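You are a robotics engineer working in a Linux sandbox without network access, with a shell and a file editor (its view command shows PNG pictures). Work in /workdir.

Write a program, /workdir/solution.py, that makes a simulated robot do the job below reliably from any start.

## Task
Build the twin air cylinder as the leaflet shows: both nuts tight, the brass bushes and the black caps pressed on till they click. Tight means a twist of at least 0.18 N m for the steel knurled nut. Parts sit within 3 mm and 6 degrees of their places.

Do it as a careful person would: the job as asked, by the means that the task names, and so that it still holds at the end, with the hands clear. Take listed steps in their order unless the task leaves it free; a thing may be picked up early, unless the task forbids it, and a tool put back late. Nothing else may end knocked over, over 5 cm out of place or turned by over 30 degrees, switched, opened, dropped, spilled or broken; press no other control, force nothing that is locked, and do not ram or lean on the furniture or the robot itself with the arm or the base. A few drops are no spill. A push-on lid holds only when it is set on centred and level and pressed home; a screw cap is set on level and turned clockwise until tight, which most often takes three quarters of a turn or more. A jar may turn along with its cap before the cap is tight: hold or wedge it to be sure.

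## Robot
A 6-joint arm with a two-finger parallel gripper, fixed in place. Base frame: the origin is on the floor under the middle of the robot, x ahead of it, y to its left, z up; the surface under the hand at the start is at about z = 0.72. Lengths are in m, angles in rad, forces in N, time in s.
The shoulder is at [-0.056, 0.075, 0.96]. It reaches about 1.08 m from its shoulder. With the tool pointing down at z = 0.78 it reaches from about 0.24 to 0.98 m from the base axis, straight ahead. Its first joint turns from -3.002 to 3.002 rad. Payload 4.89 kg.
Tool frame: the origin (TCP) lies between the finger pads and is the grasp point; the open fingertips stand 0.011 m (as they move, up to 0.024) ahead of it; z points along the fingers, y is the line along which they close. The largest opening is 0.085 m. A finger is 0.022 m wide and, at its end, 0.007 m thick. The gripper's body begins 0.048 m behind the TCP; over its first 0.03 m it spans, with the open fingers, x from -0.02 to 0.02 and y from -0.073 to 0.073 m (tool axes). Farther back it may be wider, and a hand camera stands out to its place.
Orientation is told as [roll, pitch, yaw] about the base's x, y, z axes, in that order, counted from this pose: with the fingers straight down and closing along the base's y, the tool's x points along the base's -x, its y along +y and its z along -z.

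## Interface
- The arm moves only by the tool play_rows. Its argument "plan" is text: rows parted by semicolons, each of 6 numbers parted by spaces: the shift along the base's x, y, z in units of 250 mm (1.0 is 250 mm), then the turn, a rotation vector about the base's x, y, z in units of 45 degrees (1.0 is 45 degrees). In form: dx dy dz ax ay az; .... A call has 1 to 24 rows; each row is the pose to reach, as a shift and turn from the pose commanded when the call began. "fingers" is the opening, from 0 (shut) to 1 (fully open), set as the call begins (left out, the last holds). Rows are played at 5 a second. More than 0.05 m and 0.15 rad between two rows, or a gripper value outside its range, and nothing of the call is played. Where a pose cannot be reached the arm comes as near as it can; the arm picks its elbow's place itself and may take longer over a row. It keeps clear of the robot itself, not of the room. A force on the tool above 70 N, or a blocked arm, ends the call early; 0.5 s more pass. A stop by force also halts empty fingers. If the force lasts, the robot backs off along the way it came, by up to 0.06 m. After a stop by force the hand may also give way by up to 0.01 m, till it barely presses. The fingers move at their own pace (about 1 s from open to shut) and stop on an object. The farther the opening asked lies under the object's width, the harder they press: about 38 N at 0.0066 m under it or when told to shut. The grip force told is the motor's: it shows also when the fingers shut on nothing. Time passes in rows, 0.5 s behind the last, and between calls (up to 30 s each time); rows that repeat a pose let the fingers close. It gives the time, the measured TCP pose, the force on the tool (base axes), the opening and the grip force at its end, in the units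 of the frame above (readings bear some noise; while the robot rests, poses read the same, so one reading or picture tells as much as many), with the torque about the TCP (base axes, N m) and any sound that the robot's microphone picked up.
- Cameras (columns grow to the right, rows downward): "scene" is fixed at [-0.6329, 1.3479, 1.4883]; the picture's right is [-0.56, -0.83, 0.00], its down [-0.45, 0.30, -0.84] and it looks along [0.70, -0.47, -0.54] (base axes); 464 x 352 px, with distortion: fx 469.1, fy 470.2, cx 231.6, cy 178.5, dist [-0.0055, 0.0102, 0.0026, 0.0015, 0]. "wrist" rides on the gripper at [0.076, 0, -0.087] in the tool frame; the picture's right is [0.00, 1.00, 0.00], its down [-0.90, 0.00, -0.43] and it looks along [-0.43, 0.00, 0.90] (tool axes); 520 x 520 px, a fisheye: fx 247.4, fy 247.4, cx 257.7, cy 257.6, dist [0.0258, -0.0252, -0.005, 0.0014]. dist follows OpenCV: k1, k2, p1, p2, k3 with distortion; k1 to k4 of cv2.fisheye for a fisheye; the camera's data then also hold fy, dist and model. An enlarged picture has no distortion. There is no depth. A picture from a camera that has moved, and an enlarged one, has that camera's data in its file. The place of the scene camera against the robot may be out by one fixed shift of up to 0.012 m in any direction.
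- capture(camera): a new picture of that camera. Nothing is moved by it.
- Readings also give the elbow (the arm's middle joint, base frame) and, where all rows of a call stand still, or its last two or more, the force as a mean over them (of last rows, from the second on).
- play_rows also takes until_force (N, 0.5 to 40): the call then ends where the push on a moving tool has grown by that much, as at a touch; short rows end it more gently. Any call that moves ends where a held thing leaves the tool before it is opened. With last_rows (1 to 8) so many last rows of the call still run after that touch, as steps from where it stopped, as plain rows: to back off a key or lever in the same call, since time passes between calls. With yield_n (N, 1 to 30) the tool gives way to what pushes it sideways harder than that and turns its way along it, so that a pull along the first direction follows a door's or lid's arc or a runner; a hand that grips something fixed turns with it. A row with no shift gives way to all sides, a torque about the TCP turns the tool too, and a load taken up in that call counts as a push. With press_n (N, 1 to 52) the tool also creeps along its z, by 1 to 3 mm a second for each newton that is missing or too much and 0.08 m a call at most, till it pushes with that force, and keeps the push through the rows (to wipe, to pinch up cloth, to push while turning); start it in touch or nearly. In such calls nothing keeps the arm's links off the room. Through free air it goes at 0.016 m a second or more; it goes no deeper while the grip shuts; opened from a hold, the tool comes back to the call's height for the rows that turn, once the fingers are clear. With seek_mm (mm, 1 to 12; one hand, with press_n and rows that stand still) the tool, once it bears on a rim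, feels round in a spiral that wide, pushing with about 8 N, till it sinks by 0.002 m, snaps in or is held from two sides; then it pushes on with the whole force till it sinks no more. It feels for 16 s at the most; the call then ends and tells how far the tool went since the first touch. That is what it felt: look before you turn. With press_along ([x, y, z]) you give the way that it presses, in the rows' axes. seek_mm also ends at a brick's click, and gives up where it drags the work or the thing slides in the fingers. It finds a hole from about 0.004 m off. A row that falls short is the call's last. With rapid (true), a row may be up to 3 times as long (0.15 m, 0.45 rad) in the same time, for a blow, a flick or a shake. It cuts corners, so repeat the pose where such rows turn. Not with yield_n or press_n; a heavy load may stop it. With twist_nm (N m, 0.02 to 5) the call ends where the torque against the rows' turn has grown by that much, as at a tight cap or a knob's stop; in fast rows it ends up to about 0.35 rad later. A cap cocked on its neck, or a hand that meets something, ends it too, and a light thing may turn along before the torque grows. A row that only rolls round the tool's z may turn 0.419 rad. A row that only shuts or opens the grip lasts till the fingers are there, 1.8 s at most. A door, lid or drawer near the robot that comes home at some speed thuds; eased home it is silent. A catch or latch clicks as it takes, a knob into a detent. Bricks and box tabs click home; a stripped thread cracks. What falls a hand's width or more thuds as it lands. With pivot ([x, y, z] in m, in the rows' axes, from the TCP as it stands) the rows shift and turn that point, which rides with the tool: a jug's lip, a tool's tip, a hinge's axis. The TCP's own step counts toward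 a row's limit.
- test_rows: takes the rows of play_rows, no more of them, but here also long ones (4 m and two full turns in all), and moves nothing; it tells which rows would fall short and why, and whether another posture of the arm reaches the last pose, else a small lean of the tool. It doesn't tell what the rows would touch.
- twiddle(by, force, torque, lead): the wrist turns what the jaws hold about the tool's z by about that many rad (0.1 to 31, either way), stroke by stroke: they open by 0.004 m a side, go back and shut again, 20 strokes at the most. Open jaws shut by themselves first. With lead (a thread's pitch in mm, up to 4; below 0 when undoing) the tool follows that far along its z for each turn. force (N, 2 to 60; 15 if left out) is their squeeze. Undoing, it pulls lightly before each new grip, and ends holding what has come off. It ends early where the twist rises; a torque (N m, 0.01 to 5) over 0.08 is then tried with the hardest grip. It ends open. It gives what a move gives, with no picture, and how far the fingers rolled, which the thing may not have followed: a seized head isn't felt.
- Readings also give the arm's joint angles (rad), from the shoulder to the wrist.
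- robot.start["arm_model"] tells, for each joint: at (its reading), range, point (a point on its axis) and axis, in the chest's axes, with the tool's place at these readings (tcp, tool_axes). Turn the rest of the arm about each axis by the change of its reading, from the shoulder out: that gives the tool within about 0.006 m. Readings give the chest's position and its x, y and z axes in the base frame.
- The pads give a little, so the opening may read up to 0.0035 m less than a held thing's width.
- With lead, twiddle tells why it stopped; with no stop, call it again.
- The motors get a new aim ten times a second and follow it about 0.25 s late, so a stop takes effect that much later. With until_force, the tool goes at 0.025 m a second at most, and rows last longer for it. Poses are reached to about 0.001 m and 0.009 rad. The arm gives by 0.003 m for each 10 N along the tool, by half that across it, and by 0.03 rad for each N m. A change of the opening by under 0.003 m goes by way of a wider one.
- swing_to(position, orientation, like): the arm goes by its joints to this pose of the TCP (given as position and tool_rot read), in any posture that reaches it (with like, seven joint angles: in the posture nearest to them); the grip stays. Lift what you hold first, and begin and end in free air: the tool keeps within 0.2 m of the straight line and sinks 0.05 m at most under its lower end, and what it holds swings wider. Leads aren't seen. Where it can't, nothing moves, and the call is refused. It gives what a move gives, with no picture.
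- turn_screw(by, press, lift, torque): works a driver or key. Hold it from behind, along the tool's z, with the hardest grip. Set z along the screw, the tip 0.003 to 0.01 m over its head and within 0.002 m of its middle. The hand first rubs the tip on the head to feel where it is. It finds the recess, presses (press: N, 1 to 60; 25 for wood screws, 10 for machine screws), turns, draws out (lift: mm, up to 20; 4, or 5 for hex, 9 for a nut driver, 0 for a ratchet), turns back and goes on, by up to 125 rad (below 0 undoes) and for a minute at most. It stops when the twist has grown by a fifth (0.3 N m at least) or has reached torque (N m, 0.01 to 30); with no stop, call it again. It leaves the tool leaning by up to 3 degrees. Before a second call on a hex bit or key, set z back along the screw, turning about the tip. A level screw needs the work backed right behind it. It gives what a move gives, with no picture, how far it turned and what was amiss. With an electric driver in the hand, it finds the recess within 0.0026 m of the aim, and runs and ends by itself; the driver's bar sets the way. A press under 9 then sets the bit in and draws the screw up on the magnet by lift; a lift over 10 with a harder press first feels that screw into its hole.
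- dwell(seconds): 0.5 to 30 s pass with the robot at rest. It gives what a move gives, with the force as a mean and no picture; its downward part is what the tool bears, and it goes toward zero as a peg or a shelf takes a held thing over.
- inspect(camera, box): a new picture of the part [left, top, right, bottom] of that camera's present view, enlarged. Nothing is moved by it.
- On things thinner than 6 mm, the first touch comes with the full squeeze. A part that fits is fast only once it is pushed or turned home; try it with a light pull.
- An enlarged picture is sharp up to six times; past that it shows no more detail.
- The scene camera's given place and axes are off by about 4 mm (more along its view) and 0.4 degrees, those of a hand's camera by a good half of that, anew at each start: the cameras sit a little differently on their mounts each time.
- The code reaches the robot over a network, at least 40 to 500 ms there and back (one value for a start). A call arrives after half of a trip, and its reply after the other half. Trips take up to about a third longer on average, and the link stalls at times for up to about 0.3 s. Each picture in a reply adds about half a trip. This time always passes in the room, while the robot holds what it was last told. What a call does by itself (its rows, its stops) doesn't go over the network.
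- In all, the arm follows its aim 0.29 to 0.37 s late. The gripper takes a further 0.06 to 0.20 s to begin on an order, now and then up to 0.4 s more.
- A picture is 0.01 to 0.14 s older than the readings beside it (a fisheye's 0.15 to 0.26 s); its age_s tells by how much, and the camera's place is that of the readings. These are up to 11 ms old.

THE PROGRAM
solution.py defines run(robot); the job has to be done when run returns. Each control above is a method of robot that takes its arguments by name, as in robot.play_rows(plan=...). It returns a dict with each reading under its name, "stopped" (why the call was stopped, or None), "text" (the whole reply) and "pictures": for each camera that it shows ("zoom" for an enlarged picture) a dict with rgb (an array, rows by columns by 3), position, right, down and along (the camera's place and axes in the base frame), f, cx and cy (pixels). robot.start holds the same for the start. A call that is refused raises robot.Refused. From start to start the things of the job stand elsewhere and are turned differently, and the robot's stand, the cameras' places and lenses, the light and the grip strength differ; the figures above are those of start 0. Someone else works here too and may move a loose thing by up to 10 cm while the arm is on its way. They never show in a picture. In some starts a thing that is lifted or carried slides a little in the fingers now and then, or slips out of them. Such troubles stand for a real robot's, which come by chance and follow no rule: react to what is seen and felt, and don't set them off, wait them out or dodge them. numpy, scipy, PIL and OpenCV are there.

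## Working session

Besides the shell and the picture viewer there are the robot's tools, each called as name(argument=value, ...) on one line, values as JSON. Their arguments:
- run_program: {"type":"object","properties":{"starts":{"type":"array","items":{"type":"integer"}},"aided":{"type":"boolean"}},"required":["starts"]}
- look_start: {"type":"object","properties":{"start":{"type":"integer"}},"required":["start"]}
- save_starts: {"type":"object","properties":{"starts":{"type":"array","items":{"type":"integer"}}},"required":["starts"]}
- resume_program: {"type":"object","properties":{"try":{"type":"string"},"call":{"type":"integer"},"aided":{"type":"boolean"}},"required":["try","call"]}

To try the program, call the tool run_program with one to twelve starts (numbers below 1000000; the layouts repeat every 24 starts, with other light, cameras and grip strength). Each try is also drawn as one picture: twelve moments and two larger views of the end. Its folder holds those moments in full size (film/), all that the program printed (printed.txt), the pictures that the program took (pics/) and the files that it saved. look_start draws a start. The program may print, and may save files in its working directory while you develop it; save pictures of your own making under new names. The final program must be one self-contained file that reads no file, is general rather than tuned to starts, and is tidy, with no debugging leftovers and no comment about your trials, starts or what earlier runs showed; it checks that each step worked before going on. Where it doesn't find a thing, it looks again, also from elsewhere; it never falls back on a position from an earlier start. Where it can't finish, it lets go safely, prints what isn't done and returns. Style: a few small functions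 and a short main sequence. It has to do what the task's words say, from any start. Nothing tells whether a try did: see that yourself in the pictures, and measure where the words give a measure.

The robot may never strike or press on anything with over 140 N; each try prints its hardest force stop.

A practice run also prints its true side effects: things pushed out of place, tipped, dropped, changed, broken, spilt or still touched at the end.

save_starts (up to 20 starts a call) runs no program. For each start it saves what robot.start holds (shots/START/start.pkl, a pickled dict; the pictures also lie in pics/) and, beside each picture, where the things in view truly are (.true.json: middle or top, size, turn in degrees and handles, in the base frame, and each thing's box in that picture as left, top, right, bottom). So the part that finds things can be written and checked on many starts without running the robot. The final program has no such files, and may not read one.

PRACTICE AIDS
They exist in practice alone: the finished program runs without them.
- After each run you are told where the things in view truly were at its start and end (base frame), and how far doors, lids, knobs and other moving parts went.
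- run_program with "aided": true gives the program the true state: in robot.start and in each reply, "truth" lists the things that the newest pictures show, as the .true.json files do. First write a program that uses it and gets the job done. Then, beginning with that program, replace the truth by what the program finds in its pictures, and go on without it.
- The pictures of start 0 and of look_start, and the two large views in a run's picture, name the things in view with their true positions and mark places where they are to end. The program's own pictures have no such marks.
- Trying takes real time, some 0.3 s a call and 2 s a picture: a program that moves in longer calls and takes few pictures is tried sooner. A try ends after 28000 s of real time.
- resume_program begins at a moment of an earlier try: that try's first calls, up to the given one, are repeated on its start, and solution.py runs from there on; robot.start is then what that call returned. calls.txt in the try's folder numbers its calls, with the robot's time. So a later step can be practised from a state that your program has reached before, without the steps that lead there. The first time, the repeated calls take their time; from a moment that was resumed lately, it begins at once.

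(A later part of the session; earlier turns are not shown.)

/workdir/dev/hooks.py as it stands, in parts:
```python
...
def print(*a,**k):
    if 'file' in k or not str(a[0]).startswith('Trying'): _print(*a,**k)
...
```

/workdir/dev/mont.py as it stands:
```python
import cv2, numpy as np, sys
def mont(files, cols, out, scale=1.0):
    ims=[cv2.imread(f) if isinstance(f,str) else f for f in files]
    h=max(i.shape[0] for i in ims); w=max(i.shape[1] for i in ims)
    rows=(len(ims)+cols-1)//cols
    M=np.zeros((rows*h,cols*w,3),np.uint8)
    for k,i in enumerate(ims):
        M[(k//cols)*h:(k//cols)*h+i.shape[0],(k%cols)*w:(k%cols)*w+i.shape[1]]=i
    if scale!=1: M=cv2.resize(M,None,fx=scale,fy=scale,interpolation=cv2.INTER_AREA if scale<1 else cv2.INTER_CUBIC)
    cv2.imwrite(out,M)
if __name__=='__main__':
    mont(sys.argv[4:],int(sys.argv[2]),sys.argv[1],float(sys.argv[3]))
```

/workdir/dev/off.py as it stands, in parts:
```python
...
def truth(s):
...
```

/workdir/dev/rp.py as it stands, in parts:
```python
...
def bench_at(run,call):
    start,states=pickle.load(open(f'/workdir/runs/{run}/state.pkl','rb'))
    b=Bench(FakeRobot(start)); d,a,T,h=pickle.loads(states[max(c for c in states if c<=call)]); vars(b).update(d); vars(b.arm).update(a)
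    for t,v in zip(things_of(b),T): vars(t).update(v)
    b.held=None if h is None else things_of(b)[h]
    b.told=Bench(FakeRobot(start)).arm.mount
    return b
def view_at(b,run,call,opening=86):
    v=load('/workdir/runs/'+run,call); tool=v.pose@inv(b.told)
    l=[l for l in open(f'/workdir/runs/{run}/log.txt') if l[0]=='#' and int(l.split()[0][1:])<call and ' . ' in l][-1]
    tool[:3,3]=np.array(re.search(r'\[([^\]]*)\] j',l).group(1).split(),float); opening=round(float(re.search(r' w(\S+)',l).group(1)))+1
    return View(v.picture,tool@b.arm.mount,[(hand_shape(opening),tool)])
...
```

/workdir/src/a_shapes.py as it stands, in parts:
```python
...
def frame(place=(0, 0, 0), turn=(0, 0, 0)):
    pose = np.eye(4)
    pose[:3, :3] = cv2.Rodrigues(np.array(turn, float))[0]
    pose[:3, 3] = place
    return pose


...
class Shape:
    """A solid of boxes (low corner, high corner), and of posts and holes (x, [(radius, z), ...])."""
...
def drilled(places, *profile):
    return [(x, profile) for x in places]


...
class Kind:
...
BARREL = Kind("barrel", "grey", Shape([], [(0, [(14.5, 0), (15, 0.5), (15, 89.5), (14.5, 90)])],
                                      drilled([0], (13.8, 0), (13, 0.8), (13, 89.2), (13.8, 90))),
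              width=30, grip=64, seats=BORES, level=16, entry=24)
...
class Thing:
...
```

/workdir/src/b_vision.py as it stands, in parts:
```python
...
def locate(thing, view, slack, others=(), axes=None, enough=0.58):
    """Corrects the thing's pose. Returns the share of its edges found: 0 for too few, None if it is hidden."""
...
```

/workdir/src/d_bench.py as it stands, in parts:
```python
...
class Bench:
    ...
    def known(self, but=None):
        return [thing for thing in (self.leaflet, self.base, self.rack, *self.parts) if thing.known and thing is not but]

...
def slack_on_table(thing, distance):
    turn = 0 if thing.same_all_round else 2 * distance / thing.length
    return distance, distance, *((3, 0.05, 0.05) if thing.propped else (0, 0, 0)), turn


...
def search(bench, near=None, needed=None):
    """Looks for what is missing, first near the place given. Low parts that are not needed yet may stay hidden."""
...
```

run_program(starts=[60,61,62,63,64,65,66,67,68,69,70,71])

```text
start 60: the program ran to its end; ended at 209 s after 83 calls; force stops 0; side effects: none; picture: runs/026_start60/film.png
truly, at the start (base frame, m): cylinder base middle [0.869, -0.355, 0.785], turned -94.0 degrees; blue cylinder head middle [0.613, -0.104, 0.73], turned -113.0 degrees; red yoke middle [0.716, -0.259, 0.726], turned 53.0 degrees; cylinder barrel middle [0.577, -0.58, 0.765], turned -138.0 degrees; piston rod middle [0.65, -0.535, 0.803], turned 90.0 degrees; white stop sleeve middle [0.765, -0.562, 0.735], turned -87.0 degrees; cylinder barrel middle [0.668, -0.415, 0.765], turned -10.0 degrees; piston rod middle [0.65, -0.465, 0.803], turned 90.0 degrees; white stop sleeve middle [0.748, -0.349, 0.735], turned 86.0 degrees; steel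 knurled nut middle [1.005, -0.157, 0.73], turned -95.0 degrees; brass guide bush middle [0.892, 0.037, 0.732], turned -24.0 degrees; black buffer cap middle [0.972, 0.044, 0.729], turned -43.0 degrees; steel knurled nut middle [0.605, 0.082, 0.73], turned 100.0 degrees; brass guide bush middle [0.883, -0.141, 0.732], turned -113.0 degrees; black buffer cap middle [0.724, -0.15, 0.729], turned -126.0 degrees; leaflet middle [0.37, -0.254, 0.853], turned 93.0 degrees
truly, at the end (base frame, m): cylinder base middle [0.869, -0.355, 0.785], turned -94.0 degrees; blue cylinder head middle [0.613, -0.104, 0.73], turned -113.0 degrees; red yoke middle [0.716, -0.259, 0.726], turned 53.0 degrees; cylinder barrel middle [0.577, -0.58, 0.765], turned -138.0 degrees; piston rod middle [0.65, -0.535, 0.803], turned 90.0 degrees; white stop sleeve middle [0.765, -0.562, 0.735], turned -87.0 degrees; cylinder barrel middle [0.668, -0.415, 0.765], turned -10.0 degrees; piston rod middle [0.65, -0.465, 0.803], turned 90.0 degrees; white stop sleeve middle [0.748, -0.349, 0.735], turned 86.0 degrees; steel knurled nut middle [1.005, -0.157, 0.73], turned -95.0 degrees; brass guide bush middle [0.892, 0.037, 0.732], turned -24.0 degrees; black buffer cap middle [0.972, 0.044, 0.729], turned -43.0 degrees; steel knurled nut middle [0.605, 0.082, 0.73], turned 100.0 degrees; brass guide bush middle [0.883, -0.141, 0.732], turned -113.0 degrees; black buffer cap middle [0.724, -0.15, 0.729], turned -126.0 degrees
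Stopped: not found: barrel.
Not done: barrel, barrel, piston rod, piston rod, sleeve, sleeve, head, nut, nut, bush, bush, yoke, cap, cap, tightening the nuts.
troubles 0 calls 83 clock 209 cpu 121

start 61: the program ran to its end; ended at 1286 s after 632 calls; force stops 0; side effects: none; picture: runs/026_start61/film.png
truly, at the start (base frame, m): cylinder base middle [0.557, 0.489, 0.785], turned 147.0 degrees; blue cylinder head middle [0.704, 0.639, 0.73], turned 179.0 degrees; red yoke middle [0.488, 0.296, 0.726], turned -77.0 degrees; cylinder barrel middle [0.369, 0.858, 0.765], turned 78.0 degrees; piston rod middle [0.47, 0.732, 0.803], turned -45.0 degrees; white stop sleeve middle [0.443, 0.598, 0.735], turned 108.0 degrees; cylinder barrel middle [0.61, 0.797, 0.765], turned -97.0 degrees; piston rod middle [0.519, 0.683, 0.803], turned -45.0 degrees; white stop sleeve middle [0.387, 0.681, 0.735], turned -34.0 degrees; steel knurled nut middle [0.74, 0.4, 0.73], turned 85.0 degrees; brass guide bush middle [0.619, 0.367, 0.732], turned 131.0 degrees; black buffer cap middle [0.658, 0.262, 0.729], turned 135.0 degrees; steel knurled nut middle [0.679, 0.35, 0.73], turned 6.0 degrees; brass guide bush middle [0.754, 0.486, 0.732], turned -51.0 degrees; black buffer cap middle [0.785, 0.303, 0.729], turned 30.0 degrees
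truly, at the end (base frame, m): cylinder base middle [0.557, 0.489, 0.785], turned 147.0 degrees; blue cylinder head middle [0.552, 0.482, 0.831], turned 147.0 degrees; red yoke middle [0.552, 0.482, 0.876], turned -33.0 degrees; cylinder barrel middle [0.574, 0.468, 0.781], turned 60.0 degrees; cylinder barrel middle [0.531, 0.496, 0.781], turned -55.0 degrees; steel knurled nut middle [0.616, 0.44, 0.851], turned -82.0 degrees; brass guide bush middle [0.53, 0.496, 0.841], turned 102.0 degrees; black buffer cap middle [0.574, 0.467, 0.892], turned 162.0 degrees; steel knurled nut middle [0.488, 0.523, 0.851], turned 151.0 degrees; brass guide bush middle [0.574, 0.468, 0.841], turned -38.0 degrees; black buffer cap middle [0.53, 0.496, 0.892], turned 43.0 degrees
The cylinder is built.
troubles 2 calls 632 clock 1286 cpu 217

start 62: the program ran to its end; ended at 1405 s after 650 calls; force stops 0; side effects: none; picture: runs/026_start62/film.png
truly, at the start (base frame, m): cylinder base middle [0.457, 0.51, 0.785], turned 121.0 degrees; blue cylinder head middle [0.973, 0.442, 0.73], turned -100.0 degrees; red yoke middle [1.029, 0.264, 0.726], turned -81.0 degrees; cylinder barrel middle [0.398, 0.791, 0.765], turned 161.0 degrees; piston rod middle [0.541, 0.732, 0.803], turned -45.0 degrees; white stop sleeve middle [0.469, 0.811, 0.735], turned 49.0 degrees; cylinder barrel middle [0.722, 0.629, 0.765], turned -21.0 degrees; piston rod middle [0.59, 0.682, 0.803], turned -45.0 degrees; white stop sleeve middle [0.395, 0.647, 0.735], turned -146.0 degrees; steel knurled nut middle [0.578, 0.56, 0.73], turned 56.0 degrees; brass guide bush middle [0.686, 0.206, 0.732], turned 64.0 degrees; black buffer cap middle [0.697, 0.554, 0.729],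 turned 111.0 degrees; steel knurled nut middle [0.76, 0.583, 0.73], turned 121.0 degrees; brass guide bush middle [0.744, 0.376, 0.732], turned 0.0 degrees; black buffer cap middle [0.659, 0.498, 0.729], turned 71.0 degrees
truly, at the end (base frame, m): cylinder base middle [0.456, 0.51, 0.785], turned 121.0 degrees; blue cylinder head middle [0.448, 0.506, 0.831], turned -59.0 degrees; red yoke middle [0.449, 0.506, 0.876], turned -59.0 degrees; cylinder barrel middle [0.435, 0.528, 0.781], turned 146.0 degrees; cylinder barrel middle [0.462, 0.483, 0.781], turned -6.0 degrees; steel knurled nut middle [0.41, 0.571, 0.851], turned 11.0 degrees; brass guide bush middle [0.462, 0.483, 0.841], turned 80.0 degrees; black buffer cap middle [0.435, 0.528, 0.892], turned 112.0 degrees; steel knurled nut middle [0.488, 0.44, 0.851], turned 169.0 degrees; brass guide bush middle [0.435, 0.528, 0.841], turned -14.0 degrees; black buffer cap middle [0.462, 0.483, 0.892], turned 87.0 degrees
The cylinder is built.
troubles 3 calls 650 clock 1405 cpu 191

start 63: the program ran to its end; ended at 1098 s after 574 calls; force stops 0; side effects: none; picture: runs/026_start63/film.png
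truly, at the start (base frame, m): cylinder base middle [0.46, 0.346, 0.785], turned -132.0 degrees; blue cylinder head middle [0.724, 0.438, 0.73], turned -38.0 degrees; red yoke middle [0.847, 0.265, 0.726], turned 134.0 degrees; cylinder barrel middle [0.475, 0.508, 0.765], turned -165.0 degrees; piston rod middle [0.47, 0.803, 0.803], turned -45.0 degrees; white stop sleeve middle [0.357, 0.658, 0.735], turned -137.0 degrees; cylinder barrel middle [0.332, 0.697, 0.765], turned -137.0 degrees; piston rod middle [0.519, 0.753, 0.803], turned -45.0 degrees; white stop sleeve middle [0.574, 0.658, 0.735], turned -117.0 degrees; steel knurled nut middle [0.598, 0.602, 0.73], turned 80.0 degrees; brass guide bush middle [0.879, 0.415, 0.732], turned 108.0 degrees; black buffer cap middle [0.564, 0.279, 0.729], turned 129.0 degrees; steel knurled nut middle [0.72, 0.616, 0.73], turned 45.0 degrees; brass guide bush middle [0.501, 0.64, 0.732], turned -31.0 degrees; black buffer cap middle [0.733, 0.172, 0.729], turned -124.0 degrees
truly, at the end (base frame, m): cylinder base middle [0.46, 0.346, 0.785], turned -132.0 degrees; blue cylinder head middle [0.467, 0.34, 0.831], turned -132.0 degrees; red yoke middle [0.467, 0.34, 0.876], turned 48.0 degrees; cylinder barrel middle [0.45, 0.32, 0.781], turned 168.0 degrees; cylinder barrel middle [0.485, 0.359, 0.781], turned 166.0 degrees; steel knurled nut middle [0.416, 0.283, 0.851], turned 80.0 degrees; brass guide bush middle [0.485, 0.359, 0.841], turned 110.0 degrees; black buffer cap middle [0.45, 0.32, 0.892], turned 132.0 degrees; steel knurled nut middle [0.518, 0.396, 0.851], turned -23.0 degrees; brass guide bush middle [0.45, 0.321, 0.841], turned -28.0 degrees; black buffer cap middle [0.485, 0.359, 0.892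], turned -107.0 degrees
The cylinder is built.
troubles 3 calls 574 clock 1098 cpu 199

start 64: the program ran to its end; ended at 1158 s after 616 calls; force stops 0; side effects: none; picture: runs/026_start64/film.png
truly, at the start (base frame, m): cylinder base middle [0.754, 0.413, 0.785], turned -107.0 degrees; blue cylinder head middle [0.817, 0.162, 0.73], turned -16.0 degrees; red yoke middle [0.902, 0.349, 0.726], turned -153.0 degrees; cylinder barrel middle [0.384, 0.685, 0.765], turned 79.0 degrees; piston rod middle [0.505, 0.555, 0.803], turned -45.0 degrees; white stop sleeve middle [0.582, 0.435, 0.735], turned 87.0 degrees; cylinder barrel middle [0.679, 0.552, 0.765], turned 77.0 degrees; piston rod middle [0.555, 0.506, 0.803], turned -45.0 degrees; white stop sleeve middle [0.639, 0.298, 0.735], turned 86.0 degrees; steel knurled nut middle [0.636, 0.221, 0.73], turned 161.0 degrees; brass guide bush middle [0.607, 0.151, 0.732], turned 64.0 degrees; black buffer cap middle [0.848, 0.278, 0.729], turned 62.0 degrees; steel knurled nut middle [0.88, 0.002, 0.73], turned -28.0 degrees; brass guide bush middle [0.482, 0.279, 0.732], turned -175.0 degrees; black buffer cap middle [0.907, 0.262, 0.729], turned 173.0 degrees
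truly, at the end (base frame, m): cylinder base middle [0.755, 0.414, 0.785], turned -107.0 degrees; blue cylinder head middle [0.764, 0.411, 0.831], turned 72.0 degrees; red yoke middle [0.764, 0.411, 0.876], turned -108.0 degrees; cylinder barrel middle [0.772, 0.436, 0.781], turned 47.0 degrees; cylinder barrel middle [0.756, 0.386, 0.781], turned 57.0 degrees; steel knurled nut middle [0.786, 0.483, 0.851], turned -100.0 degrees; brass guide bush middle [0.756, 0.386, 0.841], turned 77.0 degrees; black buffer cap middle [0.772, 0.436, 0.892], turned 75.0 degrees; steel knurled nut middle [0.741, 0.338, 0.851], turned -163.0 degrees; brass guide bush middle [0.772, 0.436, 0.841], turned -177.0 degrees; black buffer cap middle [0.756, 0.387, 0.892], turned 97.0 degrees; leaflet middle [0.884, 0.609, 0.853], turned -48.0 degrees
The cylinder is built.
troubles 3 calls 616 clock 1158 cpu 175

start 65: the program ran to its end; ended at 1240 s after 650 calls; force stops 0; side effects: none; picture: runs/026_start65/film.png
truly, at the start (base frame, m): cylinder base middle [0.705, 0.412, 0.785], turned 62.0 degrees; blue cylinder head middle [1.02, 0.423, 0.73], turned -85.0 degrees; red yoke middle [0.863, 0.094, 0.726], turned 86.0 degrees; cylinder barrel middle [0.863, 0.388, 0.765], turned -29.0 degrees; piston rod middle [0.612, 0.661, 0.803], turned -45.0 degrees; white stop sleeve middle [0.482, 0.788, 0.735], turned -80.0 degrees; cylinder barrel middle [0.554, 0.573, 0.765], turned -142.0 degrees; piston rod middle [0.661, 0.612, 0.803], turned -45.0 degrees; white stop sleeve middle [0.513, 0.736, 0.735], turned -109.0 degrees; steel knurled nut middle [0.615, 0.201, 0.73], turned 156.0 degrees; brass guide bush middle [0.665, 0.224, 0.732], turned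 71.0 degrees; black buffer cap middle [0.699, 0.27, 0.729], turned -53.0 degrees; steel knurled nut middle [0.747, 0.284, 0.73], turned -138.0 degrees; brass guide bush middle [0.843, 0.574, 0.732], turned 161.0 degrees; black buffer cap middle [1.085, 0.249, 0.729], turned 147.0 degrees
truly, at the end (base frame, m): cylinder base middle [0.705, 0.411, 0.785], turned 62.0 degrees; blue cylinder head middle [0.698, 0.416, 0.831], turned -118.0 degrees; red yoke middle [0.698, 0.416, 0.876], turned 62.0 degrees; cylinder barrel middle [0.709, 0.439, 0.781], turned -42.0 degrees; cylinder barrel middle [0.685, 0.393, 0.781], turned -155.0 degrees; steel knurled nut middle [0.662, 0.348, 0.851], turned -87.0 degrees; brass guide bush middle [0.685, 0.393, 0.841], turned 73.0 degrees; black buffer cap middle [0.686, 0.393, 0.892], turned -51.0 degrees; steel knurled nut middle [0.733, 0.483, 0.851], turned 56.0 degrees; black buffer cap middle [0.71, 0.439, 0.892], turned -166.0 degrees; leaflet middle [0.887, 0.774, 0.853], turned -43.0 degrees
The cylinder is built.
troubles 3 calls 650 clock 1240 cpu 273

start 66: the program ran to its end; ended at 869 s after 509 calls; force stops 0; side effects: none; picture: runs/026_start66/film.png
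truly, at the start (base frame, m): cylinder base middle [0.555, 0.635, 0.785], turned -136.0 degrees; blue cylinder head middle [0.864, 0.326, 0.73], turned -135.0 degrees; red yoke middle [0.681, 0.528, 0.726], turned 156.0 degrees; cylinder barrel middle [0.325, 0.764, 0.765], turned 62.0 degrees; piston rod middle [0.47, 0.803, 0.803], turned -45.0 degrees; white stop sleeve middle [0.514, 0.499, 0.735], turned 36.0 degrees; cylinder barrel middle [0.339, 0.524, 0.765], turned 127.0 degrees; piston rod middle [0.52, 0.753, 0.803], turned -45.0 degrees; white stop sleeve middle [0.402, 0.823, 0.735], turned 60.0 degrees; steel knurled nut middle [0.798, 0.521, 0.73], turned 54.0 degrees; brass guide bush middle [0.663, 0.415, 0.732], turned -24.0 degrees; black buffer cap middle [0.582, 0.45, 0.729], turned -3.0 degrees; steel knurled nut middle [0.635, 0.339, 0.73], turned 166.0 degrees; brass guide bush middle [0.636, 0.476, 0.732], turned 48.0 degrees; black buffer cap middle [0.846, 0.409, 0.729], turned 149.0 degrees
truly, at the end (base frame, m): cylinder base middle [0.555, 0.636, 0.785], turned -136.0 degrees; blue cylinder head middle [0.561, 0.629, 0.831], turned -136.0 degrees; red yoke middle [0.561, 0.63, 0.876], turned 44.0 degrees; cylinder barrel middle [0.58, 0.648, 0.781], turned 31.0 degrees; cylinder barrel middle [0.542, 0.612, 0.781], turned 81.0 degrees; steel knurled nut middle [0.616, 0.682, 0.851], turned -50.0 degrees; brass guide bush middle [0.542, 0.611, 0.841], turned -40.0 degrees; black buffer cap middle [0.58, 0.647, 0.892], turned 10.0 degrees; steel knurled nut middle [0.506, 0.577, 0.851], turned -76.0 degrees; brass guide bush middle [0.58, 0.647, 0.841], turned 62.0 degrees; black buffer cap middle [0.542, 0.612, 0.892], turned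 177.0 degrees; leaflet middle [0.734, 0.861, 0.853], turned -31.0 degrees
The cylinder is built.
troubles 0 calls 509 clock 869 cpu 122

start 67: the program ran to its end; ended at 874 s after 486 calls; force stops 0; side effects: none; picture: runs/026_start67/film.png
truly, at the start (base frame, m): cylinder base middle [0.296, 0.611, 0.785], turned 38.0 degrees; blue cylinder head middle [0.599, 0.597, 0.73], turned -44.0 degrees; red yoke middle [0.342, 0.468, 0.726], turned 67.0 degrees; cylinder barrel middle [0.033, 0.859, 0.765], turned 123.0 degrees; piston rod middle [0.293, 0.838, 0.803], turned -45.0 degrees; white stop sleeve middle [0.276, 0.719, 0.735], turned -162.0 degrees; cylinder barrel middle [0.195, 0.733, 0.765], turned -146.0 degrees; piston rod middle [0.343, 0.788, 0.803], turned -45.0 degrees; white stop sleeve middle [0.437, 0.682, 0.735], turned -73.0 degrees; steel knurled nut middle [0.564, 0.479, 0.73], turned -84.0 degrees; brass guide bush middle [0.622, 0.408, 0.732], turned -50.0 degrees; black buffer cap middle [0.489, 0.494, 0.729], turned -143.0 degrees; steel knurled nut middle [0.82, 0.379, 0.73], turned -168.0 degrees; brass guide bush middle [0.42, 0.216, 0.732], turned 110.0 degrees; black buffer cap middle [0.543, 0.167, 0.729], turned 54.0 degrees
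truly, at the end (base frame, m): cylinder base middle [0.295, 0.611, 0.785], turned 38.0 degrees; blue cylinder head middle [0.29, 0.618, 0.831], turned 38.0 degrees; red yoke middle [0.29, 0.619, 0.876], turned 38.0 degrees; steel knurled nut middle [0.35, 0.665, 0.851], turned 100.0 degrees; black buffer cap middle [0.269, 0.602, 0.892], turned -120.0 degrees; steel knurled nut middle [0.23, 0.571, 0.851], turned -20.0 degrees; black buffer cap middle [0.31, 0.634, 0.892], turned 107.0 degrees; leaflet middle [0.615, 0.885, 0.853], turned -58.0 degrees
The cylinder is built.
troubles 0 calls 486 clock 874 cpu 123

start 68: the program ran to its end; ended at 1083 s after 543 calls; force stops 0; side effects: none; picture: runs/026_start68/film.png
truly, at the start (base frame, m): cylinder base middle [0.83, 0.432, 0.785], turned -128.0 degrees; blue cylinder head middle [0.758, 0.17, 0.73], turned 41.0 degrees; red yoke middle [0.751, 0.285, 0.726], turned 23.0 degrees; cylinder barrel middle [0.63, 0.395, 0.765], turned 167.0 degrees; piston rod middle [0.576, 0.626, 0.803], turned -45.0 degrees; white stop sleeve middle [0.527, 0.556, 0.735], turned 157.0 degrees; cylinder barrel middle [0.523, 0.457, 0.765], turned 25.0 degrees; piston rod middle [0.626, 0.576, 0.803], turned -45.0 degrees; white stop sleeve middle [0.775, 0.556, 0.735], turned 10.0 degrees; steel knurled nut middle [0.51, 0.293, 0.73], turned 79.0 degrees; brass guide bush middle [0.923, 0.116, 0.732], turned 42.0 degrees; black buffer cap middle [0.646, 0.309, 0.729], turned -152.0 degrees; steel knurled nut middle [1.049, 0.27, 0.73], turned -165.0 degrees; brass guide bush middle [0.574, 0.346, 0.732], turned -97.0 degrees; black buffer cap middle [0.909, -0.006, 0.729], turned 18.0 degrees
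truly, at the end (base frame, m): cylinder base middle [0.742, 0.427, 0.785], turned -129.0 degrees; blue cylinder head middle [0.75, 0.421, 0.831], turned 51.0 degrees; red yoke middle [0.749, 0.421, 0.876], turned 52.0 degrees; cylinder barrel middle [0.733, 0.4, 0.781], turned -142.0 degrees; cylinder barrel middle [0.766, 0.441, 0.781], turned 31.0 degrees; steel knurled nut middle [0.702, 0.362, 0.851], turned 92.0 degrees; brass guide bush middle [0.766, 0.441, 0.841], turned 63.0 degrees; black buffer cap middle [0.733, 0.401, 0.892], turned 170.0 degrees; steel knurled nut middle [0.797, 0.48, 0.851], turned 175.0 degrees; brass guide bush middle [0.733, 0.401, 0.841], turned -75.0 degrees; black buffer cap middle [0.766, 0.441, 0.892], turned 54.0 degrees; leaflet middle [1.006, 0.625, 0.853], turned -44.0 degrees
The cylinder is built.
troubles 1 calls 543 clock 1083 cpu 154

start 69: the program ran to its end; ended at 970 s after 513 calls; force stops 0; side effects: none; picture: runs/026_start69/film.png
truly, at the start (base frame, m): cylinder base middle [0.547, 0.517, 0.785], turned 42.0 degrees; blue cylinder head middle [0.76, 0.617, 0.73], turned 156.0 degrees; red yoke middle [0.783, 0.197, 0.726], turned 69.0 degrees; cylinder barrel middle [0.362, 0.671, 0.765], turned -97.0 degrees; piston rod middle [0.47, 0.732, 0.803], turned -45.0 degrees; white stop sleeve middle [0.403, 0.776, 0.735], turned -151.0 degrees; cylinder barrel middle [0.342, 0.824, 0.765], turned -107.0 degrees; piston rod middle [0.52, 0.682, 0.803], turned -45.0 degrees; white stop sleeve middle [0.229, 0.664, 0.735], turned 80.0 degrees; steel knurled nut middle [0.8, 0.393, 0.73], turned 135.0 degrees; brass guide bush middle [0.718, 0.121, 0.732], turned -47.0 degrees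; black buffer cap middle [0.757, 0.502, 0.729], turned -162.0 degrees; steel knurled nut middle [0.763, 0.276, 0.73], turned -15.0 degrees; brass guide bush middle [0.616, 0.237, 0.732], turned 115.0 degrees; black buffer cap middle [0.444, 0.418, 0.729], turned 71.0 degrees
truly, at the end (base frame, m): cylinder base middle [0.546, 0.517, 0.785], turned 42.0 degrees; blue cylinder head middle [0.54, 0.523, 0.831], turned 42.0 degrees; red yoke middle [0.54, 0.523, 0.876], turned 42.0 degrees; cylinder barrel middle [0.521, 0.506, 0.781], turned -145.0 degrees; cylinder barrel middle [0.56, 0.541, 0.781], turned -156.0 degrees; steel knurled nut middle [0.596, 0.574, 0.851], turned -19.0 degrees; brass guide bush middle [0.56, 0.54, 0.841], turned -5.0 degrees; black buffer cap middle [0.56, 0.54, 0.892], turned -150.0 degrees; steel knurled nut middle [0.484, 0.472, 0.851], turned 125.0 degrees; brass guide bush middle [0.521, 0.506, 0.841], turned 157.0 degrees; black buffer cap middle [0.521, 0.506, 0.892], turned 24.0 degrees; leaflet middle [0.862, 0.768, 0.853], turned -44.0 degrees
The cylinder is built.
troubles 1 calls 513 clock 970 cpu 145

start 70: the program ran to its end; ended at 1259 s after 570 calls; force stops 0; side effects: none; picture: runs/026_start70/film.png
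truly, at the start (base frame, m): cylinder base middle [0.595, 0.527, 0.785], turned -17.0 degrees; blue cylinder head middle [0.664, 0.732, 0.73], turned 141.0 degrees; red yoke middle [0.598, 0.215, 0.726], turned -77.0 degrees; cylinder barrel middle [0.326, 0.541, 0.765], turned 30.0 degrees; piston rod middle [0.47, 0.803, 0.803], turned -45.0 degrees; white stop sleeve middle [0.32, 0.746, 0.735], turned -143.0 degrees; cylinder barrel middle [0.413, 0.753, 0.765], turned 61.0 degrees; piston rod middle [0.52, 0.753, 0.803], turned -45.0 degrees; white stop sleeve middle [0.538, 0.665, 0.735], turned -58.0 degrees; steel knurled nut middle [0.718, 0.563, 0.73], turned -41.0 degrees; brass guide bush middle [0.428, 0.599, 0.732], turned -21.0 degrees; black buffer cap middle [0.838, 0.572, 0.729], turned -75.0 degrees; steel knurled nut middle [0.617, 0.313, 0.73], turned -9.0 degrees; brass guide bush middle [0.669, 0.277, 0.732], turned 74.0 degrees; black buffer cap middle [0.759, 0.388, 0.729], turned 121.0 degrees
truly, at the end (base frame, m): cylinder base middle [0.595, 0.528, 0.785], turned -18.0 degrees; blue cylinder head middle [0.598, 0.537, 0.831], turned 162.0 degrees; red yoke middle [0.598, 0.537, 0.876], turned -19.0 degrees; cylinder barrel middle [0.622, 0.529, 0.781], turned 43.0 degrees; cylinder barrel middle [0.573, 0.545, 0.781], turned 44.0 degrees; steel knurled nut middle [0.67, 0.514, 0.851], turned 100.0 degrees; brass guide bush middle [0.623, 0.529, 0.841], turned -84.0 degrees; black buffer cap middle [0.573, 0.545, 0.892], turned -108.0 degrees; steel knurled nut middle [0.525, 0.56, 0.851], turned -136.0 degrees; brass guide bush middle [0.573, 0.545, 0.841], turned 102.0 degrees; black buffer cap middle [0.622, 0.528, 0.892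], turned 136.0 degrees; leaflet middle [0.848, 0.837, 0.853], turned -55.0 degrees
The cylinder is built.
troubles 2 calls 570 clock 1258 cpu 183

start 71: the program ran to its end; ended at 1104 s after 544 calls; force stops 0; side effects: none; picture: runs/026_start71/film.png
truly, at the start (base frame, m): cylinder base middle [0.744, -0.121, 0.785], turned 89.0 degrees; blue cylinder head middle [0.546, 0.022, 0.73], turned 95.0 degrees; red yoke middle [0.605, 0.181, 0.726], turned 91.0 degrees; cylinder barrel middle [0.915, -0.163, 0.765], turned -52.0 degrees; piston rod middle [0.65, -0.335, 0.803], turned 90.0 degrees; white stop sleeve middle [0.87, -0.105, 0.735], turned 177.0 degrees; cylinder barrel middle [0.493, -0.353, 0.765], turned -137.0 degrees; piston rod middle [0.65, -0.265, 0.803], turned 90.0 degrees; white stop sleeve middle [0.762, -0.316, 0.735], turned 81.0 degrees; steel knurled nut middle [0.687, 0.253, 0.73], turned 1.0 degrees; brass guide bush middle [0.612, -0.11, 0.732], turned -79.0 degrees; black buffer cap middle [0.607, -0.059, 0.729], turned -164.0 degrees; steel knurled nut middle [0.67, 0.016, 0.73], turned -150.0 degrees; brass guide bush middle [0.694, 0.377, 0.732], turned 33.0 degrees; black buffer cap middle [0.77, 0.309, 0.729], turned -26.0 degrees; leaflet middle [0.376, 0.007, 0.853], turned 95.0 degrees
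truly, at the end (base frame, m): cylinder base middle [0.745, -0.121, 0.785], turned 89.0 degrees; blue cylinder head middle [0.736, -0.121, 0.831], turned 89.0 degrees; red yoke middle [0.736, -0.121, 0.876], turned 89.0 degrees; cylinder barrel middle [0.737, -0.094, 0.781], turned -38.0 degrees; cylinder barrel middle [0.735, -0.146, 0.781], turned -93.0 degrees; steel knurled nut middle [0.737, -0.045, 0.851], turned 117.0 degrees; black buffer cap middle [0.736, -0.147, 0.892], turned -166.0 degrees; steel knurled nut middle [0.734, -0.197, 0.851], turned 8.0 degrees; brass guide bush middle [0.737, -0.095, 0.841], turned -14.0 degrees; black buffer cap middle [0.737, -0.095, 0.892], turned -58.0 degrees; leaflet middle [0.376, 0.007, 0.853], turned 95.0 degrees
The cylinder is built.
troubles 1 calls 544 clock 1104 cpu 165
```

```bash
cd /workdir; grep -i 'barrel\|sleeve\|leaflet\| at ' runs/026_start60/log.txt | sed 's/  */ /g; s/tilt\[0. 0.\]//' | cut -c1-140 | head -60
```

```text
#0 t0 > find_leaflet
#0 t0 see <lambda> leaflet 0.75 [ 487.5 -243.8 720. ] tilt[864. 62.] yaw94.1 d [ 5.6 14.6 0. ] 
#0 t0 see <lambda> leaflet 0.43 [ 468. -103.3 720. ] tilt[-866. -9.] yaw-89.4 d [ 4.2 11.1 0. ] 
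#0 t0 see <lambda> leaflet 0.43 [467.7 -39.2 720. ] tilt[-866. 1.] yaw-90.1 d [ 3.9 21.2 0. ] 
#0 t0 see <lambda> leaflet 0.24 [1117.9 -176.2 720. ] tilt[-866. 2.] yaw-90.2 d [0.1 4.2 0. ] 
#0 t0 see <lambda> leaflet 0.32 [301.6 56.5 720. ] tilt[331. 800.] yaw157.5 d [11.7 -3.1 0. ] 
#0 t0 see <lambda> leaflet 0.40 [174.4 107.5 720. ] tilt[376. 780.] yaw154.3 d [-25.5 11.9 0. ] 
#3 t10 at [ 651. -498.9 720. ]  yaw90.5
#4 t10 at [ 715.3 -260.4 720. ]  yaw53.1
#6 t10 see likeness sleeve 0.83 [ 746.5 -348.4 720. ]  yaw0.0 d [-0.6 3.7 0. ] True f004
#6 t10 > adopt sleeve
#6 t10 at [ 746.5 -348.4 720. ]  yaw0.0
#7 t10 see likeness sleeve 0.76 [ 765. -559.1 720. ]  yaw0.0 d [-0. 1.5 0. ] True f005
#7 t10 > adopt sleeve
#7 t10 at [ 765. -559.1 720. ]  yaw0.0
#8 t10 see likeness barrel 0.66 [ 579.3 -577.9 720. ]  yaw0.0 d [0.3 2.2 0. ] True f006
#9 t10 at [ 651. -532.4 725. ]  yaw90.5
#10 t10 at [ 650.5 -463.7 725. ]  yaw90.5
#13 t28 at [ 614.7 -105.3 720. ]  yaw67.3
#14 t28 at [ 877.5 -353.2 720. ]  yaw86.7
#15 t28 at [ 724.9 -150.5 720. ]  yaw0.0
#16 t28 at [ 881.6 -139.7 720. ]  yaw0.0
#17 t28 at [1001.7 -155.5 720. ]  yaw0.0
#21 t41 at [606.7 80.5 720. ]  yaw0.0
#22 t41 at [969.2 45.9 720. ]  yaw0.0
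#23 t41 at [890.2 38.4 720. ]  yaw0.0
#39 t76 see likeness barrel 0.57 [ 576.4 -578.2 720. ]  yaw0.0 d [-0.4 -3.4 0. ] True f017
#40 t76 see likeness barrel 0.65 [ 666.2 -415.3 720. ]  yaw0.0 d [-2.1 0.4 0. ] True f018
#43 t86 see likeness barrel 0.66 [ 573.3 -579.1 720. ]  yaw0.0 d [ 0.5 -3.1 0. ] True f019
#46 t93 see likeness barrel 0.66 [ 575.1 -581. 720. ]  yaw0.0 d [-2.6 0.3 0. ] True f020
#46 t93 > adopt barrel
#46 t93 at [ 575.1 -581. 720. ]  yaw0.0
#47 t93 see likeness barrel 0.82 [ 663.9 -418.6 720. ]  yaw0.0 d [-2.3 -2.2 0. ] True f021
#47 t93 see likeness barrel 0.51 [ 673.6 -371. 733.4] tilt[-176. -865.] yaw-101.0 d [3.1 4. 0.2] True f022
#52 t119 see confirm barrel 0.66 [ 577. -578.2 720. ]  yaw0.0 d [1.9 2.9 0. ] f023
#57 t129 see likeness barrel 0.79 [ 668.3 -418.3 720. ]  yaw0.0 d [-0.7 -5.1 0. ] True f024
#63 t159 see likeness barrel 0.56 [ 898.8 -238.2 755.9] tilt[ -58. -954.] yaw-93.4 d [ 4.6 -2. -2.7] True f025
#63 t159 see likeness barrel 0.62 [ 898.6 -240.9 754. ] tilt[ -55. -856.] yaw-93.5 d [ 3.9 -7.8 -3.1] True f026
#63 t159 see likeness barrel 0.53 [ 876.9 -234.3 758.4] tilt[ -96. -861.] yaw-95.2 d [-1.2 -2.5 1.2] True f027
#63 t159 see likeness barrel 0.68 [ 897.9 -253.4 755.7] tilt[ -57. -842.] yaw-94.0 d [ 3.2 2.5 -1.4] True f028
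#81 t200 ! search NotFound('not found: barrel')
```

```bash
cd /workdir && R=runs/026_start60; python3 dev/mont.py /tmp/m.png 3 0.8 $R/f006.jpg $R/f017.jpg $R/f018.jpg $R/f020.jpg $R/f021.jpg $R/f024.jpg
```

```text
(no output)
```

View /tmp/m.png

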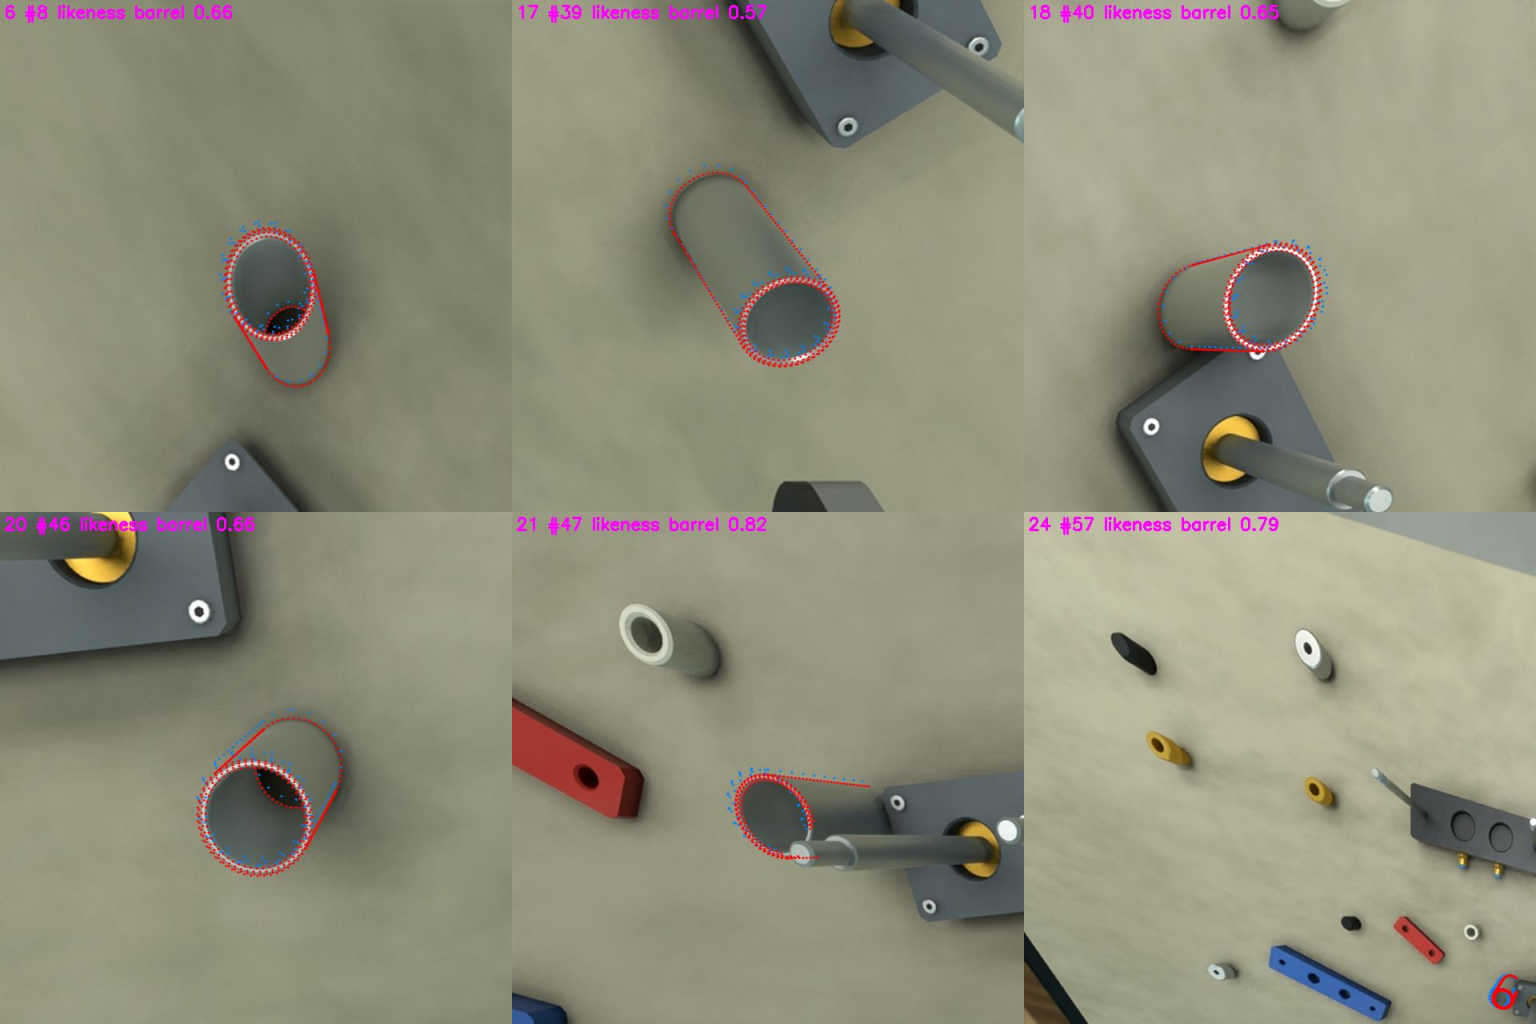

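```bash
cd /workdir && cat > dev/st.py <<'E'
exec(open('/workdir/dev/off.py').read())
import re,collections
R=collections.defaultdict(list); S=collections.defaultdict(list)
for d in sorted(sum([glob.glob('/workdir/runs/%s*'%p) for p in sys.argv[1:]],[])):
    s=int(d.split('start')[1]); T=truth(s); first=True; n=0
    for l in open(d+'/log.txt'):
        if 'STEP calibrate' in l: first=False
        if first and '> scan' in l: n+=1
        m=re.search(r'see (\S+) (piston rod|\S+) (\d\.\d+) \[([^\]]*)\] tilt\[([^\]]*)\]',l)
        if not m: continue
        who,k,sh=m[1],m[2],float(m[3]); p=np.array(m[4].split(),float); tl=norm(np.array(m[5].split(),float))
        if who=='likeness' and first and tl<1 and p[2]<722 and ' True' in l:
            ok=any(u.kind.name==k and norm(u.pose[:2,3]-p[:2])<10 for u in T); R[k,ok].append(sh)
        elif who in('pick_up','check_assembly','line_up','nut_gap','scan_rack','calibrate') and not(who=='pick_up' and prev==('pick_up',k)): S[who,k].append(sh)
        prev=(who,k)
    S['scans',''].append(-n)
for k in sorted(R): print(k,len(R[k]),np.sort(R[k])[:12] if k[1] else np.sort(R[k])[::-1][:12],'med %.2f'%np.median(R[k]))
for k in sorted(S): print(k,len(S[k]),np.sort(S[k])[:14],'med %.2f'%np.median(S[k]))
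E
python3 dev/st.py 019 020 023 025 026
```

```text
('barrel', False) 12 [0.56 0.55 0.54 0.52 0.52 0.51 0.51 0.51 0.51 0.51 0.51 0.51] med 0.51
('barrel', True) 131 [0.57 0.61 0.62 0.63 0.64 0.64 0.65 0.66 0.66 0.66 0.67 0.67] med 0.78
('base', True) 71 [0.64 0.66 0.66 0.67 0.68 0.68 0.7  0.71 0.72 0.73 0.73 0.74] med 0.85
('bush', True) 114 [0.68 0.68 0.7  0.78 0.79 0.8  0.83 0.84 0.85 0.85 0.86 0.86] med 0.93
('cap', False) 18 [0.63 0.58 0.58 0.57 0.57 0.57 0.57 0.56 0.55 0.55 0.55 0.55] med 0.55
('cap', True) 112 [0.69 0.71 0.74 0.78 0.79 0.79 0.81 0.81 0.82 0.82 0.84 0.84] med 0.94
('head', False) 5 [0.54 0.53 0.53 0.52 0.52] med 0.53
('head', True) 68 [0.67 0.7  0.7  0.73 0.73 0.74 0.75 0.75 0.76 0.77 0.78 0.8 ] med 0.88
('nut', False) 52 [0.64 0.64 0.63 0.63 0.63 0.63 0.62 0.62 0.61 0.61 0.61 0.61] med 0.58
('nut', True) 113 [0.65 0.71 0.71 0.73 0.74 0.74 0.74 0.75 0.75 0.76 0.76 0.76] med 0.83
('rack', True) 62 [0.56 0.58 0.59 0.6  0.62 0.62 0.62 0.63 0.63 0.63 0.67 0.67] med 0.82
('sleeve', False) 3 [0.52 0.52 0.5 ] med 0.52
('sleeve', True) 113 [0.71 0.72 0.74 0.74 0.74 0.74 0.74 0.76 0.76 0.77 0.77 0.77] med 0.86
('yoke', True) 57 [0.67 0.73 0.75 0.77 0.77 0.8  0.82 0.82 0.83 0.85 0.85 0.87] med 0.95
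('calibrate', 'barrel') 110 [0.62 0.64 0.64 0.67 0.69 0.69 0.69 0.71 0.71 0.72 0.73 0.74 0.74 0.74] med 0.81
('calibrate', 'base') 160 [0.65 0.66 0.73 0.78 0.78 0.79 0.8  0.8  0.81 0.82 0.82 0.83 0.83 0.83] med 0.90
('calibrate', 'bush') 110 [0.77 0.81 0.84 0.85 0.86 0.87 0.87 0.88 0.88 0.88 0.89 0.89 0.89 0.89] med 0.93
('calibrate', 'cap') 110 [0.78 0.8  0.86 0.87 0.87 0.87 0.88 0.89 0.9  0.9  0.9  0.9  0.91 0.91] med 0.95
('calibrate', 'head') 55 [0.76 0.78 0.8  0.8  0.82 0.87 0.88 0.88 0.89 0.89 0.9  0.9  0.9  0.9 ] med 0.93
('calibrate', 'nut') 110 [0.66 0.67 0.68 0.71 0.72 0.73 0.75 0.75 0.75 0.76 0.76 0.77 0.77 0.77] med 0.84
('calibrate', 'piston rod') 110 [0.78 0.79 0.82 0.82 0.83 0.83 0.84 0.84 0.84 0.85 0.85 0.86 0.86 0.86] med 0.90
('calibrate', 'rack') 55 [0.7  0.83 0.83 0.85 0.86 0.86 0.88 0.89 0.9  0.9  0.91 0.91 0.92 0.92] med 0.95
('calibrate', 'sleeve') 110 [0.71 0.72 0.73 0.73 0.74 0.74 0.75 0.75 0.76 0.76 0.77 0.77 0.77 0.77] med 0.87
('calibrate', 'yoke') 55 [0.7  0.83 0.9  0.9  0.9  0.9  0.91 0.91 0.91 0.92 0.92 0.92 0.93 0.93] med 0.95
('check_assembly', 'base') 377 [0.59 0.71 0.74 0.74 0.75 0.75 0.77 0.77 0.77 0.78 0.78 0.8  0.8  0.8 ] med 0.88
('check_assembly', 'head') 340 [0.52 0.73 0.75 0.76 0.78 0.78 0.78 0.79 0.79 0.79 0.8  0.8  0.81 0.81] med 0.92
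('line_up', 'barrel') 107 [0.68 0.78 0.81 0.81 0.81 0.82 0.83 0.83 0.83 0.83 0.84 0.84 0.84 0.84] med 0.87
('line_up', 'piston rod') 244 [0.65 0.7  0.71 0.73 0.75 0.76 0.76 0.77 0.77 0.78 0.78 0.78 0.79 0.79] med 0.92
('nut_gap', 'nut') 1422 [0.17 0.2  0.21 0.22 0.25 0.27 0.29 0.29 0.3  0.31 0.36 0.51 0.66 0.72] med 0.87
('pick_up', 'barrel') 133 [0.63 0.64 0.64 0.66 0.68 0.68 0.69 0.7  0.7  0.71 0.71 0.72 0.72 0.73] med 0.82
('pick_up', 'base') 9 [0.81 0.85 0.85 0.88 0.89 0.91 0.91 0.95 0.95] med 0.89
('pick_up', 'bush') 150 [0.   0.81 0.85 0.85 0.86 0.87 0.87 0.88 0.88 0.88 0.9  0.9  0.9  0.9 ] med 0.96
('pick_up', 'cap') 124 [0.12 0.14 0.15 0.15 0.18 0.18 0.18 0.21 0.22 0.23 0.5  0.76 0.84 0.87] med 0.96
('pick_up', 'head') 102 [0.42 0.42 0.42 0.42 0.43 0.43 0.43 0.43 0.44 0.44 0.44 0.75 0.83 0.84] med 0.92
('pick_up', 'nut') 160 [0.   0.   0.03 0.04 0.53 0.61 0.63 0.65 0.66 0.68 0.71 0.72 0.79 0.79] med 0.88
('pick_up', 'piston rod') 124 [0.64 0.7  0.74 0.75 0.76 0.77 0.78 0.79 0.79 0.8  0.8  0.81 0.82 0.82] med 0.93
('pick_up', 'sleeve') 136 [0.06 0.38 0.9  0.91 0.92 0.92 0.92 0.93 0.94 0.94 0.94 0.95 0.95 0.95] med 0.97
('pick_up', 'yoke') 70 [0.04 0.88 0.94 0.95 0.95 0.95 0.96 0.96 0.96 0.96 0.96 0.96 0.96 0.96] med 0.97
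('scan_rack', 'piston rod') 117 [0.04 0.04 0.05 0.1  0.16 0.58 0.59 0.6  0.61 0.64 0.67 0.68 0.69 0.74] med 0.86
('scans', '') 56 [-17 -16 -15 -10 -10  -9  -8  -6  -6  -5  -5  -5  -5  -5] med -4.00
```

```bash
cd /workdir && cat > /tmp/t.py <<'E'
exec(open('/workdir/dev/rp.py').read())
alt={'now':BARREL.shape,
 'a':Shape([], [(0, [(15, 0), (15, 89.8)])], drilled([0], (13.4, 0), (13.4, 89.8))),
 'b':Shape([], [(0, [(15, 0), (15, 89.6)])], drilled([0], (13, 0), (13, 89.6))),
 'c':Shape([], [(0, [(15, 0), (15, 89.8)])], drilled([0], (13, 0), (13, 89.2),(13.8,89.8))),
 'd':Shape([], [(0, [(15, 0), (15, 89.5),(14.5,90)])], drilled([0], (13, 0), (13, 89.2),(13.8,90)))}
R=collections.defaultdict(list)
for d in sorted(glob.glob('/workdir/runs/02[56]*')):
    run=d.split('/')[-1]; T=truth(int(d.split('start')[1]))
    for l in open(d+'/log.txt'):
        m=re.search(r'#(\d+) .*see (likeness|pick_up) barrel (\d\.\d+) \[([^\]]*)\] tilt\[0. 0.\]',l)
        if not m or float(m[3])>.76: continue
        p=np.array(m[4].split(),float); ok=m[2]=='pick_up' or any(u.kind is BARREL and norm(u.pose[:2,3]-p[:2])<10 for u in T)
        b=bench_at(run,int(m[1])-1); v=view_at(b,run,int(m[1]))
        for a,sh in alt.items():
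            u=Thing(Kind('b','any',sh),frame(p)); R[m[2],ok,a].append(locate(u,v,slack_on_table(u,3),b.known() and [t for t in b.known() if t.kind is not BARREL],enough=0) or 0)
for k in sorted(R): print(k,len(R[k]),np.sort(R[k])[:9] if k[1] else np.sort(R[k])[::-1][:9],'med %.2f'%np.median(R[k]))
E
timeout 550 python3 /tmp/t.py
```

```text
('likeness', False, 'a') 5 [0.49 0.48 0.45 0.38 0.34] med 0.45
('likeness', False, 'b') 5 [0.52 0.48 0.47 0.43 0.36] med 0.47
('likeness', False, 'c') 5 [0.54 0.5  0.49 0.47 0.43] med 0.49
('likeness', False, 'd') 5 [0.57 0.52 0.52 0.5  0.48] med 0.52
('likeness', False, 'now') 5 [0.56 0.53 0.51 0.49 0.46] med 0.51
('likeness', True, 'a') 34 [0.55 0.56 0.61 0.61 0.62 0.63 0.64 0.64 0.65] med 0.68
('likeness', True, 'b') 34 [0.52 0.53 0.54 0.56 0.56 0.57 0.57 0.59 0.6 ] med 0.64
('likeness', True, 'c') 34 [0.59 0.59 0.61 0.62 0.62 0.62 0.63 0.63 0.64] med 0.67
('likeness', True, 'd') 34 [0.56 0.61 0.62 0.65 0.65 0.65 0.65 0.65 0.66] med 0.69
('likeness', True, 'now') 34 [0.61 0.62 0.63 0.63 0.64 0.64 0.65 0.65 0.66] med 0.70
('pick_up', True, 'a') 12 [0.6  0.6  0.63 0.64 0.64 0.66 0.66 0.66 0.69] med 0.66
('pick_up', True, 'b') 12 [0.59 0.59 0.6  0.62 0.63 0.63 0.64 0.64 0.65] med 0.64
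('pick_up', True, 'c') 12 [0.65 0.65 0.69 0.7  0.72 0.72 0.72 0.73 0.74] med 0.72
('pick_up', True, 'd') 12 [0.7  0.72 0.72 0.72 0.73 0.73 0.73 0.75 0.76] med 0.73
('pick_up', True, 'now') 12 [0.68 0.7  0.7  0.71 0.72 0.73 0.74 0.74 0.76] med 0.74
```

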